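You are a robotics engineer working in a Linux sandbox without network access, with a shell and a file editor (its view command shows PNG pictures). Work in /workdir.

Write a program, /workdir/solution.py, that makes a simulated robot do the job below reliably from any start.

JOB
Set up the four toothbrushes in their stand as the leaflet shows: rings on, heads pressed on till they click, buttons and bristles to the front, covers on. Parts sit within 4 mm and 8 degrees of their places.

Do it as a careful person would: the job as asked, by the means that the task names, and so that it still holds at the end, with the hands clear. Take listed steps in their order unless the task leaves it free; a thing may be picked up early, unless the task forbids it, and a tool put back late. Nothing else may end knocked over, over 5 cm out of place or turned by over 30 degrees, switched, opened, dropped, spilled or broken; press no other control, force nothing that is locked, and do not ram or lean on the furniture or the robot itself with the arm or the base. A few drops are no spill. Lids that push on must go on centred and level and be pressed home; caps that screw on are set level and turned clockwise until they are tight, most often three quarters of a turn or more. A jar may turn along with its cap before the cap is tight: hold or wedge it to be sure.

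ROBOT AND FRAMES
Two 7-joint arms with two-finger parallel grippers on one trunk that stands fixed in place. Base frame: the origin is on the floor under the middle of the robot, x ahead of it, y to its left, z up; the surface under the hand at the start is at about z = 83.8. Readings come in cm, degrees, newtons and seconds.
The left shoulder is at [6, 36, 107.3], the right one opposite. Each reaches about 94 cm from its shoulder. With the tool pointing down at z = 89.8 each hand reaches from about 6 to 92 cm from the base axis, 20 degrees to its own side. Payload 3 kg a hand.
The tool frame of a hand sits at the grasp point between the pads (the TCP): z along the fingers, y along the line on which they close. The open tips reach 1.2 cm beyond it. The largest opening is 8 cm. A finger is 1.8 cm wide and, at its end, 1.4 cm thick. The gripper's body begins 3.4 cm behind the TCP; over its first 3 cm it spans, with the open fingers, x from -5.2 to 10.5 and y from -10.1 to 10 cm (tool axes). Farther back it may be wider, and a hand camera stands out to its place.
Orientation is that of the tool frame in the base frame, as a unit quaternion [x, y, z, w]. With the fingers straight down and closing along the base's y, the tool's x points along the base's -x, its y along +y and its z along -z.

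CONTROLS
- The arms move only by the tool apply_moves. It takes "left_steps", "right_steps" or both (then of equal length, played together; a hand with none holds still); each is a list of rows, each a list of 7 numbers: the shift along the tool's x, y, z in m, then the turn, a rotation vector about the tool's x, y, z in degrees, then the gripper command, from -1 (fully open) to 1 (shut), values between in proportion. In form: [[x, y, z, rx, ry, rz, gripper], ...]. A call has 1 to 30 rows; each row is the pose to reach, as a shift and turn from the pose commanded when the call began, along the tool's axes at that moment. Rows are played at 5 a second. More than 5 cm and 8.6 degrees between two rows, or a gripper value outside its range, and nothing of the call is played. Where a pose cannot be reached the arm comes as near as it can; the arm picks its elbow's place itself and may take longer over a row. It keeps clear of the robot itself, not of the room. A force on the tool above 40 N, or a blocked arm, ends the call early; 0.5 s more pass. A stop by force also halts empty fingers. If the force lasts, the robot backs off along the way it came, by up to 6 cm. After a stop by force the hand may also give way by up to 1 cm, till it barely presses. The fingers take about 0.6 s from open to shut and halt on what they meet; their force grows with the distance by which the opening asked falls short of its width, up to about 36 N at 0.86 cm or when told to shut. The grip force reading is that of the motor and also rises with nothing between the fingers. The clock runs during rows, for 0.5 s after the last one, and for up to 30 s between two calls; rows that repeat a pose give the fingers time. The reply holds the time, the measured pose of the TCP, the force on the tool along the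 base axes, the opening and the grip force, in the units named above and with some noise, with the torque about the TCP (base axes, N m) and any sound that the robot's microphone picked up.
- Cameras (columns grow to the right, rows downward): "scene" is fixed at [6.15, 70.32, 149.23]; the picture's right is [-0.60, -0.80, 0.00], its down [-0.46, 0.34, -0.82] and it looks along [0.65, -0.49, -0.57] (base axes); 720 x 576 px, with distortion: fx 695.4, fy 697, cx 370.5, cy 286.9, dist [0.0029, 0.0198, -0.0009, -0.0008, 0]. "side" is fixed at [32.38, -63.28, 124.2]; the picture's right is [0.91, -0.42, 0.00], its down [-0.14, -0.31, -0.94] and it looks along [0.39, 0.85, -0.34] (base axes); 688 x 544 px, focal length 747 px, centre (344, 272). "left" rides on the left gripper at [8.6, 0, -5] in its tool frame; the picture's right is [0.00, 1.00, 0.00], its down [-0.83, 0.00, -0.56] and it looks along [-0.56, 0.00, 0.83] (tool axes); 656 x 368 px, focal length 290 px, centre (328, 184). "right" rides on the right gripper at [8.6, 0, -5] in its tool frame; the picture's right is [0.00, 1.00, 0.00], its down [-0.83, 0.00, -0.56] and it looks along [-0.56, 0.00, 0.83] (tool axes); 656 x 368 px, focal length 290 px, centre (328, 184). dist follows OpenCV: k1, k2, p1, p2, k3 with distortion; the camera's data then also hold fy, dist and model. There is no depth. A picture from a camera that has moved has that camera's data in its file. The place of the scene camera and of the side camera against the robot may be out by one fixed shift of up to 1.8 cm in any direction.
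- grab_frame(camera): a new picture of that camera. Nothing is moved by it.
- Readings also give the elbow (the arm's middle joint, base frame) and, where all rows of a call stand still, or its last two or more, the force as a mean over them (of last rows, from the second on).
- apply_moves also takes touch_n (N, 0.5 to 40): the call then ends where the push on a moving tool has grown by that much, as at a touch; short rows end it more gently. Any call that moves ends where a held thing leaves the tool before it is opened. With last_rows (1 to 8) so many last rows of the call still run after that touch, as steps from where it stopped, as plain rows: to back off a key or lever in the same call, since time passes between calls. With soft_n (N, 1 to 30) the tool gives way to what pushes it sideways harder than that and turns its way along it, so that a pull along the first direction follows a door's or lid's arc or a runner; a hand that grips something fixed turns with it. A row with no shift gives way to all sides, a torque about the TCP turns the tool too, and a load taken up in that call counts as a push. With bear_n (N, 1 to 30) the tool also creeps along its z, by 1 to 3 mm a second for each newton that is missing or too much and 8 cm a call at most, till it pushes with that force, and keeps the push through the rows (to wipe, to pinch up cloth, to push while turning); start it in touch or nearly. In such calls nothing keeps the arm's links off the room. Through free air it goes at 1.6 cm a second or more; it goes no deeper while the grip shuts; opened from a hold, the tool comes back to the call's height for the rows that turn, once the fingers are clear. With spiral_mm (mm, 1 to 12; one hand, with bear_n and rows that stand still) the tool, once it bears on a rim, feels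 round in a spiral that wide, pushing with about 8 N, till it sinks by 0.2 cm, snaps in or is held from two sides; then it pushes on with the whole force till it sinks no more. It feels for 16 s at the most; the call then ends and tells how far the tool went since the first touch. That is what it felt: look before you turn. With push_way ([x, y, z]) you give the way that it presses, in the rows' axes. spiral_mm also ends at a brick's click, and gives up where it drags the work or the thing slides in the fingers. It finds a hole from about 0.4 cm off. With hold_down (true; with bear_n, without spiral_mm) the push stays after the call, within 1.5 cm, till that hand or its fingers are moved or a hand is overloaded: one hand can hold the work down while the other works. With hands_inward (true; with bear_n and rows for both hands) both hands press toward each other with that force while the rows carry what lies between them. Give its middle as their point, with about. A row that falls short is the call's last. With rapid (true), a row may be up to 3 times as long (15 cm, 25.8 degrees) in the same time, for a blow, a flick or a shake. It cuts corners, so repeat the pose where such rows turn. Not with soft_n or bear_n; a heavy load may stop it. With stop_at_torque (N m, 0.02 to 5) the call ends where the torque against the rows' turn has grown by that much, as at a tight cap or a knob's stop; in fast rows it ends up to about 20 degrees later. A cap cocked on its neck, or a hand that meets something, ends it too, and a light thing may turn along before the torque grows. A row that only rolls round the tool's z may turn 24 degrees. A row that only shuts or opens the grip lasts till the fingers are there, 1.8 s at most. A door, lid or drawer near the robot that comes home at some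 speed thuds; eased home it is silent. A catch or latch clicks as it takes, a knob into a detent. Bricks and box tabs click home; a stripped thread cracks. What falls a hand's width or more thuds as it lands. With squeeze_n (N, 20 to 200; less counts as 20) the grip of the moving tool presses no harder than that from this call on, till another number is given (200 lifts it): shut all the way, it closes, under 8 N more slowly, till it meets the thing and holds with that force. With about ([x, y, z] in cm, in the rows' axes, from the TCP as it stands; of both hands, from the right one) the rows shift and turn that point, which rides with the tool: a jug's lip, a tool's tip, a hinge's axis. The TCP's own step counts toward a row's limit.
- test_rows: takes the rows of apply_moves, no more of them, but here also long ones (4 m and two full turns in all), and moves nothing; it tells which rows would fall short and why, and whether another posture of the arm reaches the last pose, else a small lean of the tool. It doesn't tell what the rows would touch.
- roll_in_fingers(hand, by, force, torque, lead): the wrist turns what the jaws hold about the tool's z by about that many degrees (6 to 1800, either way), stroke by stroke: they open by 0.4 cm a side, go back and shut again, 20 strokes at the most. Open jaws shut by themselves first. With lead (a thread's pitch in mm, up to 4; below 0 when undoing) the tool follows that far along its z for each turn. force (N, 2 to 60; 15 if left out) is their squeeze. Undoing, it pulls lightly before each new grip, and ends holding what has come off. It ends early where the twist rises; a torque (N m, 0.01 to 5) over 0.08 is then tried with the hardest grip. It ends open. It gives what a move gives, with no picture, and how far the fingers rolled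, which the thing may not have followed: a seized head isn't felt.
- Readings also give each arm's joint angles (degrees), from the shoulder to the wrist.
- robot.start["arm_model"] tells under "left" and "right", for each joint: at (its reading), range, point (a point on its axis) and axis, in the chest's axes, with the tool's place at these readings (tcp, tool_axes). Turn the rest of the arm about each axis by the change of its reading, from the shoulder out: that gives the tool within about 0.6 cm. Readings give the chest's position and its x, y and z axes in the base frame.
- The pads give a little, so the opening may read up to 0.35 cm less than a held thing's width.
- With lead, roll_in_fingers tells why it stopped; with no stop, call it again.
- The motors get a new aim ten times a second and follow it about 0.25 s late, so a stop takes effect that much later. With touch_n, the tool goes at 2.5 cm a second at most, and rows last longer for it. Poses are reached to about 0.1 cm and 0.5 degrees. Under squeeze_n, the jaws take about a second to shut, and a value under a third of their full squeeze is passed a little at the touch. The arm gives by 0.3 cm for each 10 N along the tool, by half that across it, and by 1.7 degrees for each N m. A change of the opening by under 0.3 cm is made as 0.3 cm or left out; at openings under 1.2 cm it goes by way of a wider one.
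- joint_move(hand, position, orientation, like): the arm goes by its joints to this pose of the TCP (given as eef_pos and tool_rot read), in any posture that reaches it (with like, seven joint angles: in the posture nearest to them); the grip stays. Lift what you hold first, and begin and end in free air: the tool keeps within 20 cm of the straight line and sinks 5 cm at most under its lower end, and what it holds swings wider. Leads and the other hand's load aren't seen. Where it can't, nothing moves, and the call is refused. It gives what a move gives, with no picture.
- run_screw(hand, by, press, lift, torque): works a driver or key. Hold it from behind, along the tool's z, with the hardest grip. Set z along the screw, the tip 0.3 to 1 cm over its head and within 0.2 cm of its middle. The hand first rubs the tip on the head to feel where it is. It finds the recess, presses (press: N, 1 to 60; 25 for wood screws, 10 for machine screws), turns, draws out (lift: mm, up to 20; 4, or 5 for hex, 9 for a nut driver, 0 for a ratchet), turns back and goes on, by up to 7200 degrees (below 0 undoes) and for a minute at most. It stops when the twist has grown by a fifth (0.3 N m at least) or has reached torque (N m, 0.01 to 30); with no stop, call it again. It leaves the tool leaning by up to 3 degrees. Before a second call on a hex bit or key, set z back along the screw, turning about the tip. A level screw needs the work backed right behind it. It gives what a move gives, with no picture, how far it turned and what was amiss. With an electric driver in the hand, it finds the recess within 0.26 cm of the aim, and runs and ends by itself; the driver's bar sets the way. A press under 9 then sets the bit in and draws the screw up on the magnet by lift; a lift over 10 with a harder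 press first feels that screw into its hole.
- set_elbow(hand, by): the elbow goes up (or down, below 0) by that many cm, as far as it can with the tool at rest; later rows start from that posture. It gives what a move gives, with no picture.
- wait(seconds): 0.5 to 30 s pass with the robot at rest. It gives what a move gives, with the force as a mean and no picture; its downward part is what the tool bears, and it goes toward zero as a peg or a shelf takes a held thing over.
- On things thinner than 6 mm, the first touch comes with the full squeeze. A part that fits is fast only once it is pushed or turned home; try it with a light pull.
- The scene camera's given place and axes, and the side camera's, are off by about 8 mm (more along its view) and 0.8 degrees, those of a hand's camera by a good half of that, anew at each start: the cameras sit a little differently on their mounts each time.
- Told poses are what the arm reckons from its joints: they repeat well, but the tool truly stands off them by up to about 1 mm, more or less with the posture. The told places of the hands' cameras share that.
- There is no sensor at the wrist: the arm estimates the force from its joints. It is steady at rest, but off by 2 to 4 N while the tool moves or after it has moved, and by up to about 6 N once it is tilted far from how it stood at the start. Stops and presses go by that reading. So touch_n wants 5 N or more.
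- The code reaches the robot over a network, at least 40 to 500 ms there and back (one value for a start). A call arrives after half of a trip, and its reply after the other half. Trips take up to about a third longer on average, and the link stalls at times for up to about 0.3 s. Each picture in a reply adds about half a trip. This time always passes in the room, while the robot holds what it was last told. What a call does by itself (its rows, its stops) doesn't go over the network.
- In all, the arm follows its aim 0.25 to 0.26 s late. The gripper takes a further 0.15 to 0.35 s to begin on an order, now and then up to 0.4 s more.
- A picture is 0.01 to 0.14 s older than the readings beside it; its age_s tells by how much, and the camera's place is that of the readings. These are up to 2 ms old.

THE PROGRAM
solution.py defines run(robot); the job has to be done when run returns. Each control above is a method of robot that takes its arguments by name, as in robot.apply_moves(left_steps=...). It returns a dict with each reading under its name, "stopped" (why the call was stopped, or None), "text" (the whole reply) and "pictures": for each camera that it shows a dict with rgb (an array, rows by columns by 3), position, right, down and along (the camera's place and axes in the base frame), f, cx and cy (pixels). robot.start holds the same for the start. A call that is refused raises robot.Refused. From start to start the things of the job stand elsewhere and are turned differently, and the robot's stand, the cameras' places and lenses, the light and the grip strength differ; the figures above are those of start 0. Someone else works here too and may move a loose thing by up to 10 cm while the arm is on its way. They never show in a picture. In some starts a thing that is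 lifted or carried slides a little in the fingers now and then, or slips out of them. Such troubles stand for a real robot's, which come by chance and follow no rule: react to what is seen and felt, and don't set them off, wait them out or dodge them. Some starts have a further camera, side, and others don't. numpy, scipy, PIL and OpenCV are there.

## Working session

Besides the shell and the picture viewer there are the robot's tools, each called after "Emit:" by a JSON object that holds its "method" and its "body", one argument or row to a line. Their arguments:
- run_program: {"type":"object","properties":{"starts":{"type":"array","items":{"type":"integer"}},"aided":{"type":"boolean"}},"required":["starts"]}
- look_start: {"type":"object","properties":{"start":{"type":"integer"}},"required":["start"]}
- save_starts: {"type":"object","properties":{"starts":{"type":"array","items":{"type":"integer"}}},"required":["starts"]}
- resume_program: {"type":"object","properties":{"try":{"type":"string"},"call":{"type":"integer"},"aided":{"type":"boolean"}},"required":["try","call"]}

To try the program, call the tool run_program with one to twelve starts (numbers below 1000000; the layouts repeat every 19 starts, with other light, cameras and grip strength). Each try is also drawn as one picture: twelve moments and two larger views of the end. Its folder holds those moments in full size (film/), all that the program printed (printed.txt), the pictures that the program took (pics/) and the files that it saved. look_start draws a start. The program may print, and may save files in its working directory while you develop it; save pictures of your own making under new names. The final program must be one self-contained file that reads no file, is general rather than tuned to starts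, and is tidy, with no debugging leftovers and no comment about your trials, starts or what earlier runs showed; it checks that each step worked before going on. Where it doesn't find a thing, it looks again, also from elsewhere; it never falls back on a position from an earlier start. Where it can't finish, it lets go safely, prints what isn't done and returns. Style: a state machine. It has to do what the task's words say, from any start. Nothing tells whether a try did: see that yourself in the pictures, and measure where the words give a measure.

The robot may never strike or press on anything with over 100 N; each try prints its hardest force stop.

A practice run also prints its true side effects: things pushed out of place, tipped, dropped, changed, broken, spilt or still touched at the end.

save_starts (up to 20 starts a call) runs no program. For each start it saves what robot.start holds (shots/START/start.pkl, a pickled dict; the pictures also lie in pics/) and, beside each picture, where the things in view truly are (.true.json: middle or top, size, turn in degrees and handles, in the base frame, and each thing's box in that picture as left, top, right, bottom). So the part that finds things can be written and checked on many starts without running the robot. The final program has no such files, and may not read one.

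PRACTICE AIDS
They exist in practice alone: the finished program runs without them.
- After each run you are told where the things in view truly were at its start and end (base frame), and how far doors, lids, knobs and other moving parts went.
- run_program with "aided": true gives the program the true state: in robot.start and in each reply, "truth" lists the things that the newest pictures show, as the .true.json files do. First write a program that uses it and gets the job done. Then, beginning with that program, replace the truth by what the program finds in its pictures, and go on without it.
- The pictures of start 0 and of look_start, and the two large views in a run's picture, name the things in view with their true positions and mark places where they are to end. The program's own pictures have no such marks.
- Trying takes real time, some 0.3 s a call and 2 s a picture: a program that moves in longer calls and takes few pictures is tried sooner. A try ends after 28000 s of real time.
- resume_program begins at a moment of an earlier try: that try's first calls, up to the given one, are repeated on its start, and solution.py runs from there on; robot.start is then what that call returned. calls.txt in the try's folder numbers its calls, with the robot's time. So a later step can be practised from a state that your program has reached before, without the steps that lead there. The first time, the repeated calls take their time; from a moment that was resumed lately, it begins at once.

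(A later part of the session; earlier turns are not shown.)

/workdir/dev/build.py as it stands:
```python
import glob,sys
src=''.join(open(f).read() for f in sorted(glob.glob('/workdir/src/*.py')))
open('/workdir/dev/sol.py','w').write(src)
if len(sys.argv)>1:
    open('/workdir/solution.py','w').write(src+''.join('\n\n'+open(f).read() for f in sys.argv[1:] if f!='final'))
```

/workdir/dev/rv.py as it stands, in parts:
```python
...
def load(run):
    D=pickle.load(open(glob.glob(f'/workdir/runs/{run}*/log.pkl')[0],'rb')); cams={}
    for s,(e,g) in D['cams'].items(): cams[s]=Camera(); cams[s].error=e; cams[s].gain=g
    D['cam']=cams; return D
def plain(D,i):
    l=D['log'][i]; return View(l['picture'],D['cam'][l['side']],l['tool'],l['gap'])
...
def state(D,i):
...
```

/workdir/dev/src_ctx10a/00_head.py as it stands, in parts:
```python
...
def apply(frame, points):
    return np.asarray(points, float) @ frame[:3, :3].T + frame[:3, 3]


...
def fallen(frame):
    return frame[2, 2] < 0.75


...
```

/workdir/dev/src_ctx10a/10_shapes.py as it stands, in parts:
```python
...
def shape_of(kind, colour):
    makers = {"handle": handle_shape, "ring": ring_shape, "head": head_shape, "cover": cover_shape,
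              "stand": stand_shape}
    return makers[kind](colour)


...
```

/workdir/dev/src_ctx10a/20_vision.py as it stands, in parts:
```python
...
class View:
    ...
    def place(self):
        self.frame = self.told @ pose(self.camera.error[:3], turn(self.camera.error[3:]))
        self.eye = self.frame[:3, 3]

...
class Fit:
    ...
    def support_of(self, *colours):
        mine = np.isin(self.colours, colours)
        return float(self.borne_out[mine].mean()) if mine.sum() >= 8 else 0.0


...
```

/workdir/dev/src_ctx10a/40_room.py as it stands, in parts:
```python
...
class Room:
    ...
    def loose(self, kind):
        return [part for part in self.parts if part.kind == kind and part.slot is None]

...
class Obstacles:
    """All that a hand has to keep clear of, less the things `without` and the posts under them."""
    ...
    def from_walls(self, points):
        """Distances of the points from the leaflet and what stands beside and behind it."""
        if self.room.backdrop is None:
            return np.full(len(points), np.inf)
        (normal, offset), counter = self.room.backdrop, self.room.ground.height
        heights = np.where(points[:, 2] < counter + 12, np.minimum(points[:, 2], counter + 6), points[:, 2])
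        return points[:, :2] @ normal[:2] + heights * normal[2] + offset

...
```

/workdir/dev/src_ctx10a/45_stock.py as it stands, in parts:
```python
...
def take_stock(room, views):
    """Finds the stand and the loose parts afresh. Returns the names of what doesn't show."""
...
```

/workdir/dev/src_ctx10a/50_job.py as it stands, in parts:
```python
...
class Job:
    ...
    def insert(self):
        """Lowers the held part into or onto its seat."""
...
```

View /tmp/v.png

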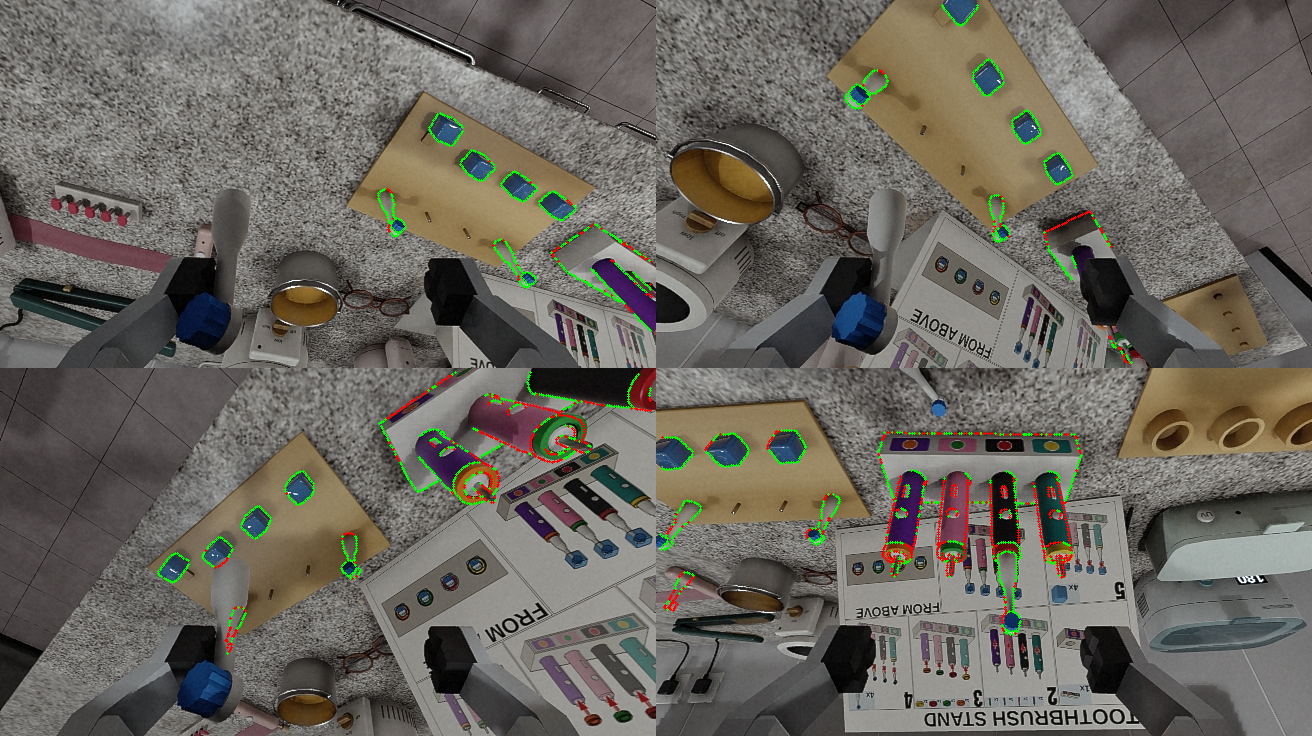

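```bash
cd /workdir && export OMP_NUM_THREADS=1 && python3 dev/rv.py 031_start41 90 91 92 93 103 104
```

```text
(no output)
```

View /tmp/v.png

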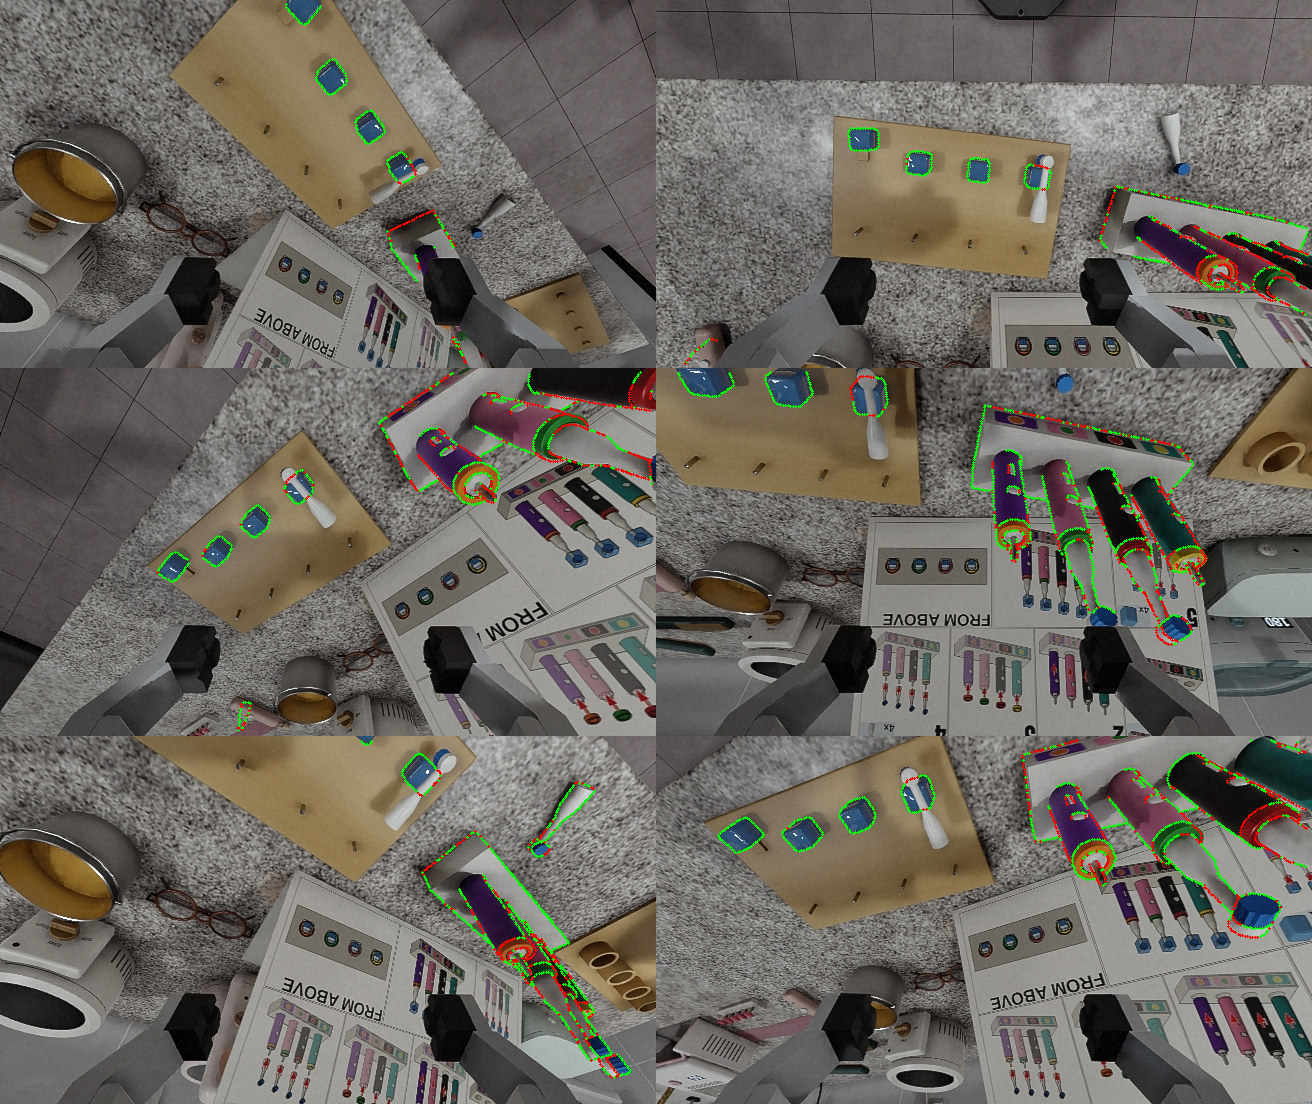

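```bash
cd /workdir && for r in runs/01[4-9]_* runs/02[0-8]_* runs/030_*; do s=$(grep -h "Setback" $r/printed.txt | grep -v "on purpose" | sed 's/Setback: the //' | cut -c1-50 | tr '\n' '|' | cut -c1-200); d=$(grep -c "on purpose" $r/printed.txt); echo "$(basename $r) [$d] $s"; done
```

```text
014_start0 [0] fingers met something on their way down to the bla|
014_start1 [0] fingers met something on their way down to the pur|
014_start9 [0] purple handle is no longer where it was.|
015_start0 [0] yellow ring doesn't show in the fingers.|
015_start1 [0] 
015_start9 [0] purple handle is no longer where it was.|
016_start10 [0] 
016_start11 [0] 
016_start12 [0] left arm didn't get through: stopped in row 3 (lef|
016_start18 [0] green ring can't be brought over its place.|
016_start2 [0] teal handle slipped out of the fingers.|Setback: no handle that is still needed was found |right arm didn't get through: None.|right arm didn't get through: None.|    raise Setback(f"the {self.side} a
016_start3 [0] 
016_start4 [0] 
016_start5 [0] left arm didn't get through: stopped in row 3 (lef|
016_start6 [0] right arm didn't get through: None.|    raise Setback(f"the {self.side} arm didn't get|<run_path>.right arm didn't get through: None|
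016_start7 [0] 
016_start8 [0] 
016_start9 [0] 
017_start2 [0] 
018_start6 [0] right arm didn't get through: None.|    raise Setback(f"the {self.side} arm didn't get|<run_path>.right arm didn't get through: None|
019_start7 [0] 
020_start13 [0] 
020_start18 [0] stand is no longer where it was.|head is no longer where it was.|head didn't go onto its shaft.|cover is no longer where it was.|
020_start2 [0] green ring slipped out of the fingers.|head slipped out of the fingers.|head slipped out of the fingers.|Setback: no head that is still needed was found wi|Setback: no head that is still needed was fo
020_start7 [0] purple handle slipped out of the fingers.|black handle slid in the fingers.|Setback: no handle that is still needed was found |Setback: no handle that is still needed was found |
021_start14 [0] 
021_start16 [0] fingers met something on their way down to the hea|
021_start2 [0] purple handle slid in the fingers.|
021_start7 [0] 
022_start0 [0]     raise Setback(f"there is no clear way for the |<run_path>.Setback: there is no clear way for the |
022_start3 [0] 
022_start8 [0] 
023_start14 [0] 
023_start15 [0] red ring didn't go over the collar.|red ring didn't go over the collar.|red ring didn't go over the collar.|right arm didn't get through: None.|
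023_start16 [0] 
023_start17 [0] 
024_start17 [0] 
025_start16 [0] yellow ring didn't go down to its seat.|orange ring didn't go down to its seat.|red ring didn't go down to its seat.|green ring didn't go down to its seat.|head didn't go down to its seat.|head didn't
026_start0 [5] Setback: no handle that is still needed was found |Setback: no handle that is still needed was found |Setback: no ring that is still needed was found wi|head is no longer where it was.|head is no long
026_start3 [1] Setback: row 1 steps farther than a row can; nothi|Setback: there is no clear way for the right hand.|Setback: there is no clear way for the right hand.|Setback: there is no clear way for the right ha
027_start19 [0] 
027_start20 [0] 
027_start21 [0] red ring slipped out of the fingers.|cover slipped out of the fingers.|cover slipped out of the fingers.|
027_start22 [0] 
027_start23 [0] 
027_start24 [0] 
027_start25 [0] 
027_start26 [0] 
028_start27 [0] 
028_start28 [0] 
028_start29 [0] 
028_start30 [0] 
028_start31 [0] 
028_start32 [0] 
028_start37 [0] black handle slid in the fingers.|
030_start100 [0] 
030_start101 [0] 
030_start102 [0] 
030_start103 [0] cover slipped out of the fingers.|
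030_start104 [0] 
```

```bash
cd /workdir && cat dev/t5.py | head -40; cat dev/lh.py; cat dev/sv.py; sed -n 140,150p runs/031_start38/dev.txt >/dev/null; grep -n -B1 -A6 "call 396" runs/031_start38/dev.txt | cut -c1-330
```

```text
"""offline planner test on the logged first survey of runs (or on shots): t5.py run-globs"""
import sys; sys.path.insert(0,'/workdir/dev')
from reg import *
import os
class FA:
    span=property(lambda s:s.gap)
    def __init__(s,side):
        s.side=side; s.sign=1 if side=='left' else -1; s.shoulder=np.array([6,36*s.sign,107.3]); s.load=None; s.gap=8
        s.tool=tool_pose((61,52*s.sign,111),0,-12)
    def held_body(s): return (s.load.shape, s.tool@s.in_hand)
def dbg(R,a,goal):
    O=Obstacles(R)
    for t in (a.tool,goal):
        P=Posture(a.shoulder,t); print('   ',t[:3,3],bearing(t[:3,1])-90,'stretch',P.stretch,'roll',P.roll,P.possible,'clear',O.in_passing(a,t),P.distance(O.points))
def mkroom(D):
    i=next(i for i,l in enumerate(D['log']) if l['state']=='approach'); R,a,v=state(D,i); R.note_posts(); return R
def play(R,name,paths=None):
    A=[FA('left'),FA('right')]; out=[]; t0=time.process_time(); tr=0
    while R.open_steps():
        kind=R.open_steps()[0][0]; m=Planner(R,A,[]).next_move(kind,[sl for k,sl in R.open_steps() if k==kind])
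        if not m: out.append(kind+' NONE'); break
        a=m.arm; o=[x for x in A if x is not a][0]; o.tool=FA(o.side).tool; p=m.part; g=m.grip; a.gap=g.opening; fl=''
        hov=m.at_part(g.hover); t1=time.process_time()
        if not Route(R,a,hov).find(): fl+='!go'; dbg(R,a,hov)
        R.parts.remove(p); a.load=p; a.in_hand=inverse(m.at_part(0))@p.frame; a.gap=g.width; a.tool=m.at_part(g.lift)
        goal=m.before_target(); rt=Route(R,a,goal); r=rt.find(); tr+=time.process_time()-t1
        if not r: fl+='!carry'; dbg(R,a,goal)
        else:
            P=paced([a.tool,*r],1.1 if kind=='handle' else 1.8); C=[apply(x@a.in_hand,p.shape.corners) for x in P]
            Z=np.array([R.ground.under(c,0) for c in C]); fl+=f" n{len(Z)} z{Z.min():.1f}/{np.median(Z):.1f}/{Z.max():.1f}"+(' HIGH' if len(r)<5 else '')
            if paths is not None: paths.append((kind,np.array([c.mean(0) for c in C]),Z))
        d=m.target; a.tool=m.at_target(g.hover); a.load=None; p.frame=d; p.slot=None if m.relay else m.slot; R.parts.append(p)
        out.append(f"{kind[:2]}{'R%s'%d[:2,3].round() if m.relay else m.slot}{a.side[0]} {wrap(m.way[2]-180):.0f}/{m.way[3]:.0f} c{m.cost:.0f}{fl}")
        if len(out)>26: break
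    out=[o for o in out if o[:2] in os.environ.get('K','ha ri he co') or 'NONE' in o or '!' in o or 'R' in o[:3]]
    print(name,'edge %.0f'%R.ground.edge,'cpu',round(time.process_time()-t0),round(tr),' | '.join(out),flush=True)
if __name__=='__main__':
    for name,D in runs(sys.argv[1:]):
        play(mkroom(D),name)
"""lying-head search on logged surveys: lh.py run-globs"""
import sys; sys.path.insert(0,'/workdir/dev')
from reg import *
import copy,os
_d=sol.distinct
def spy(fits,count,least,shape,others):
    if shape is shape_of('head','bristle') and fits and fallen(fits[0].frame): print('      ',' '.join(f"{apply(f.frame,(0,0,3.6)).round(1)}{f.score:.2f}/{f.support:.2f}" for f in sorted(fits,key=lambda f:-f.score)[:3]))
    return _d(fits,count,least,shape,others)
sol.distinct=spy
for name,D in runs(sys.argv[1:]):
    done=set()
    for S in surveys(D)[1:]:
        R,a,v=state(D,S[0]); R.ground=copy.copy(R.ground); key=(len(R.parts),len(R.open_steps()))
        if key in done or len(done)>1 or R.open_steps()[-1:]==[] or not any("head" in t["name"] and t["tilt"]>20 for i in S for t in D["log"][i]["truth"]): continue
        done.add(key); t0=time.process_time()
        T={str(np.round(t['centre'],1))+str(t['tilt']) for i in S for t in D['log'][i]['truth'] if 'head' in t['name'] and t['tilt']>20}
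        print(name,S[0],'true',T); miss=take_stock(R,[plain(D,i) for i in S[:12]]); print('       missing',miss,'cpu%.0f'%(time.process_time()-t0),flush=True)
"""re-run the surveys of logged runs: sv.py run-globs"""
import sys; sys.path.insert(0,'/workdir/dev')
from reg import *
import os
for name,D in runs(sys.argv[1:]):
    for S in surveys(D)[:int(os.environ.get('NS',9))]:
        for n in ([12] if len(S)<=12 else [12,len(S)]):
            t0=time.process_time(); R,a,v=state(D,S[0]); import copy; R.ground=copy.copy(R.ground); V=[plain(D,i) for i in S[:n]]
            miss=take_stock(R,V); T={}
            for i in S:
                for t in D['log'][i]['truth']: T[t['name']+str(np.round(t['centre']))]=t
            out=[]; worst=0
            for p in R.parts:
                if p.slot is not None: continue
                e,y=terr({'truth':list(T.values())},p,p.frame)
                if fallen(p.frame): out.append(f'FALLEN {p} {p.place.round(1)} {p.frame[:3,2].round(2)} {p.frame[:3,0].round(2)}')
                elif np.isnan(e[0]): out.append(f'{p}?{p.frame[:3,3].round(1)}{yaw_of(p.frame):.0f}')
                elif norm(e)>.35 or abs(y)>15: out.append(f'{p} {e.round(2)} {y:.0f}')
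            print(name,S[0],n,'cpu%.0f'%(time.process_time()-t0),'missing',miss,'|'.join(out),flush=True)
144-    sight_fitted #120 head s 0.84/116 own 0.90 b 0.00 d [-0.24 -0.06 -0.01] -0 
145:== call 396 t=1065 cpu=433 head at [63.12 32.09 84.77] -> 0 [74.89 -8.25 85.5 ] left side -45 pitch 0 FALLEN obl -45.0 to lean 94 cost 5.8
146-    sight_loose #121 head d [ 0.32 -0.05 -0.34] 15 err [ 0.14  0.04 -0.37] 153 lean 94.7/95
147-      play t=1112.7 {'touch_n': 6} n=17 at [67.62 33.86 85.88] left [0.05 0.07 0.7 ] F [-0.9 -0.5 -1.1] gap 5.79 heard '' row 16 (left hand): TOUCH
148-      play t=1113.5 {'touch_n': 9} n=3 at [67.53 33.88 85.92] left [-0.04  0.09  0.74] F [-2.   0.9 -0.5] gap 5.79 heard '' row 1 (left hand): the force on the tool passed its limit at 40 N (the readings are from a
149-  !! grasp Setback('the fingers met something on their way down to the head')
150-  recover
151-  survey
```

```bash
cd /workdir && export OMP_NUM_THREADS=1 && cat > dev/fpos.py <<'E'
"""scores of head candidates in logged surveys: fpos.py RUN:idx ..."""
import sys; sys.path.insert(0,'/workdir/dev')
from t5 import *
import copy
_d=sol.distinct
def spy(fits,count,least,shape,others):
    if shape is shape_of('head','bristle') and fits: spy.last[fallen(fits[0].frame)]=(' '.join(f"{apply(f.frame,(0,0,3.6)).round(1)}{f.score:.2f}/{f.support:.2f}/{f.support_of('white'):.2f}/{f.support_of('bristle'):.2f}" for f in sorted(fits,key=lambda f:-f.score)[:5]))
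    return _d(fits,count,least,shape,others)
sol.distinct=spy
for spec in sys.argv[1:]:
    run,i0=spec.split(':'); i0=int(i0); D=load(run); R,a,v=state(D,i0); R.ground=copy.copy(R.ground); spy.last={}
    print(spec,'missing',take_stock(R,[plain(D,i) for i in range(i0,i0+12)]),'backdrop',R.backdrop)
    for k,s in spy.last.items(): print('   ','lying' if k else 'standing',s)
    O=Obstacles(R); print('    walls',[(p.place.round(1),O.from_walls(p.place[None]).round(1)) for p in R.loose('head')],flush=True)
E
python3 dev/build.py; (python3 dev/fpos.py 031_start41:65 031_start41:82 > /tmp/a.txt &  python3 dev/fpos.py 031_start38:108 031_start38:122 > /tmp/b.txt; wait); cat /tmp/a.txt /tmp/b.txt
```

```text
031_start41:65 missing [] backdrop (array([-0.878,  0.015,  0.479]), np.float64(30.294625655708526))
    standing [ 72.7 -28.3  88.2]0.63/0.91/0.88/1.00 [74.8 -8.7 88.2]0.55/0.82/0.75/0.99 [ 89.6 -49.9  87.4]0.36/0.42/0.48/0.12 [98.  -8.6 87.4]0.20/0.31/0.35/0.09 [94.8 22.5 87.4]0.15/0.33/0.36/0.00
    walls [(array([ 72. , -28.3,  91.1]), array([9.7])), (array([74.1, -8.6, 91.1]), array([8.1])), (array([ 90.2, -49.5,  90.3]), array([-6.6]))]
031_start41:82 missing ['head'] backdrop (array([-0.878,  0.015,  0.479]), np.float64(30.294625655708526))
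    standing [94.6 22.5 87.4]0.13/0.30/0.33/0.00 [90.8  9.9 87.4]0.13/0.31/0.35/0.16 [93.2 15.5 87.4]0.12/0.25/0.23/0.34 [91.8 12.8 87.4]0.12/0.28/0.30/0.16 [ 64.6 -11.4  88.2]0.08/0.16/0.16/0.17
    lying [62.2  8.2 84.6]0.50/0.86/0.82/0.96
    walls [(array([65. ,  9.1, 85.1]), array([14.2]))]
031_start38:108 missing [] backdrop (array([-0.857,  0.008,  0.516]), np.float64(25.726514303757245))
    standing [95.  34.5 87.4]0.24/0.34/0.36/0.07 [93.7 24.7 87.4]0.19/0.33/0.34/0.28 [64.6  1.2 88.2]0.08/0.16/0.12/0.26 [63.9 -3.9 88.2]0.07/0.15/0.11/0.26 [ 62.9 -11.4  88.2]0.07/0.15/0.14/0.16
    lying [66.4 33.5 84.5]0.52/0.94/0.94/0.97 [ 85.1 -51.4  85.8]0.24/0.72/0.74/0.00
    walls [(array([69.1, 34.7, 85. ]), array([10.6])), (array([ 84.9, -54.3,  85.4]), array([-3.4]))]
031_start38:122 missing [] backdrop (array([-0.857,  0.008,  0.516]), np.float64(25.726514303757245))
    standing [94.1 36.2 87.4]0.25/0.39/0.42/0.17 [93.6 24.9 87.4]0.19/0.33/0.35/0.22 [92.1 20.8 87.4]0.09/0.26/0.28/0.09 [ 62.8 -11.3  88.2]0.09/0.18/0.18/0.18 [64.6  1.2 88.2]0.09/0.18/0.14/0.26
    lying [77.1 14.6 84.6]0.61/0.95/0.94/0.99 [66.4 33.5 84.5]0.52/0.93/0.93/0.90
    walls [(array([76.9, 17.5, 84.5]), array([3.5])), (array([69.1, 34.6, 84.9]), array([10.6]))]
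```

```bash
cd /workdir && sed -n 98,116p runs/031_start38/dev.txt | cut -c1-260; grep -n -A12 "FALLEN" runs/031_start41/dev.txt | grep -v "sight_fitted" | cut -c1-240 | head -60
```

```text
    sight_fitted #89 stand s 0.70/158 own 0.68 b 0.00 d [ 0.09  0.01 -0.02] -0 err [ 0.01  0.08 -0.02] 0 lean 0.0/0
    sight_fitted #89 black handle s 0.86/56 own 0.87 b 0.82 d [ 0.01 -0.06 -0.03] -5 err [-0.15  0.01  0.02] -4 lean 0.2/0
    sight_fitted #89 teal handle s 0.88/58 own 0.91 b 0.58 d [ 0.15 -0.05 -0.01] -0 err [-0.    0.    0.04] -1 lean 0.0/0
    sight_fitted #89 pink handle s 0.88/91 own 0.94 b 0.67 d [ 0.01  0.04 -0.01] -4 err [-0.07  0.01  0.04] -6 lean 0.1/0
    sight_fitted #89 purple handle s 0.86/103 own 0.89 b 0.71 d [ 0.09  0.01 -0.03] 0 err [-0.03  0.06  0.02] -2 lean 0.2/0
    sight_fitted #89 red ring s 0.82/22 own 0.82 b 0.00 d [ 0.04 -0.11 -0.02] 0 err [-0.26 -0.01  0.  ] 0 lean 0.0/0
    sight_fitted #89 green ring s 1.00/32 own 1.00 b 0.00 d [0.12 0.04 0.01] 0 err [ 0.01 -0.02 -0.03] 0 lean 0.1/0
    sight_fitted #89 orange ring s 1.00/37 own 1.00 b 0.00 d [ 0.01  0.   -0.03] -0 err [-0.03 -0.02 -0.07] -0 lean 0.0/0
    sight_fitted #89 yellow ring s 0.96/26 own 0.96 b 0.00 d [ 0.1  -0.01  0.01] 0 err [-0.03  0.04 -0.03] -0 lean 0.2/0
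    sight_fitted #89 head s 0.85/92 own 1.00 b 0.00 d [ 0.11  0.06 -0.04] -1 err [ 0.09 -0.06 -0.04] -1 lean 0.1/0
== call 295 t=776 cpu=285 head at [60.92 29.   84.69] -> 2 [65.94 31.05 83.8 ] left side -180 pitch 26 FALLEN obl 0.0 to lean 0 cost 1.8
    sight_loose #90 head d [ 0.1  -0.01 -0.06] -13 err [-0.01  0.02  0.02] 10 lean 88.5/88
      play t=803.3 {'touch_n': 6} n=17 at [57.08 26.24 85.37] left [-0.04 -0.    0.05] F [-0.9  0.7  1. ] gap 2.75 heard '' 
    sight_held #91 head s 0.74/99 d [-0.1  -0.    0.01] [ 0.74 -0.46 -0.16] err [-0.03 -0.12 -0.12] 4 lean 1.0/2
  put_down
      play t=819.2 {'touch_n': 5} n=4 at [65.6  31.42 88.51] left [-0.01 -0.08  0.43] F [0.1 0.6 1.4] gap 0.59 heard '' row 4 (left hand): TOUCH
  survey
    take_stock #103 missing [] he[75.2  1.2 84.6]180 he[ 75.  -18.6  84.6]179 he[63.1 32.1 84.8]203F TRUE head[66.6 33.4 84.5]/95
== call 339 t=874 cpu=339 head at [ 75.03 -18.57  84.61] -> 3  right side 22 pitch 25 cost 3.0
138:== call 364 t=980 cpu=346 head at [58.83  6.92 84.83] -> 0 [65.24  4.89 84.71] left side 0 pitch 0 FALLEN obl 0.0 to lean 94 cost 0.3
139-    sight_loose #107 head d [-0.03 -0.09 -0.04] -14 
140-      play t=1020.1 {'touch_n': 6} n=17 at [63.08  8.35 85.29] left [0.05 0.01 0.  ] F [0.2 2.1 0.4] gap 2.84 heard '' 
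141-    sight_held #108 head s 0.93/125 d [-0.03 -0.07  0.02] [-0.01 -0.11  0.01] err [-0.03 -0.12 -0.09] -149 lean 94.1/94
142-  put_down
143-      play t=1037.8 {'touch_n': 5} n=4 at [63.07  1.11 85.27] left [0.02 0.04 0.48] F [-1.   0.4  0.2] gap 0.59 heard '' row 4 (left hand): TOUCH
144-  survey
145-    take_stock #120 missing ['head', 'cover'] he[65.2  5.1 85. ]61F TRUE head[63.5  1.9 84.5]/95
146-    take_stock #132 missing ['head'] co[65.9 -7.6 84.6]353? he[65.2  5.1 85. ]61F TRUE head[63.5  1.9 84.5]/95
147:== call 434 t=1173 cpu=451 head at [65.22  5.08 85.04] -> 0 [65.07  8.   83.8 ] right side -180 pitch 22 FALLEN obl 0.0 to lean 0 cost 1.8
148-    sight_loose #133 head d [ 0.09  0.04 -0.36] 7 err [ 0.04  0.11 -0.11] 172 lean 94.6/95
149-      play t=1214.7 {'touch_n': 6} n=17 at [62.97  1.01 85.28] left [0.01 0.04 0.25] F [-1.7 -2.1  5.7] gap 2.77 heard '' 
150-    sight_held #134 head s 0.80/93 d [ 0.1  -0.02  0.01] [-0.23  0.01 -0.03] err [ 0.29 -0.01 -0.03] 1 lean 0.1/0
151-  put_down
152-      play t=1230.7 {'touch_n': 5} n=4 at [64.    8.01 88.47] left [0.01 0.02 0.47] F [ 0.  -0.8  2.5] gap 0.59 heard '' row 4 (right hand): TOUCH
153-  survey
154-    UNTWIST right [ 64.02   8.   111.68] [106.9, 56.4, -84.2, 113.4, -21.6, -0.5, -97.9]
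155-      -> [ 55.95 -22.01 114.77] [26.3, -0.3, -11.8, 105.5, 3.0, 86.2, 13.8]
156-    take_stock #146 missing ['head'] he[64.9  8.  83.9]181 co[65.9 -7.7 84.6]352? TRUE 
157-    take_stock #158 missing ['head'] he[64.9  8.  83.8]180 co[65.9 -7.6 84.6]352? TRUE 
158-== call 509 t=1376 cpu=558 head at [64.88  8.02 83.84] -> 0  left side -22 pitch 20 cost 3.1
159-    sight_loose #159 head d [-0.   -0.11 -0.04] -1 err [-0.04 -0.19 -0.  ] -2 lean 0.3/0
```

```bash
cd /workdir && export OMP_NUM_THREADS=1 && python3 dev/rv.py 031_start38 91 92 93 94; grep -n "^29[5-9]\|^30[0-9]\|^31[0-2]" runs/031_start38/calls.txt | cut -c1-200
```

```text
295:295 775.7 s grab_frame
296:296 789.4 s apply_moves
297:297 791.1 s apply_moves
298:298 797.2 s apply_moves
299:299 798.2 s apply_moves
300:300 798.3 s grab_frame
301:301 799.3 s apply_moves
302:302 803.3 s apply_moves
303:303 805.0 s apply_moves
304:304 806.0 s apply_moves
305:305 814.4 s apply_moves
306:306 816.8 s apply_moves
307:307 816.8 s grab_frame
308:308 817.8 s apply_moves
309:309 819.2 s apply_moves
310:310 820.7 s apply_moves
311:311 822.1 s apply_moves
312:312 828.6 s apply_moves
```

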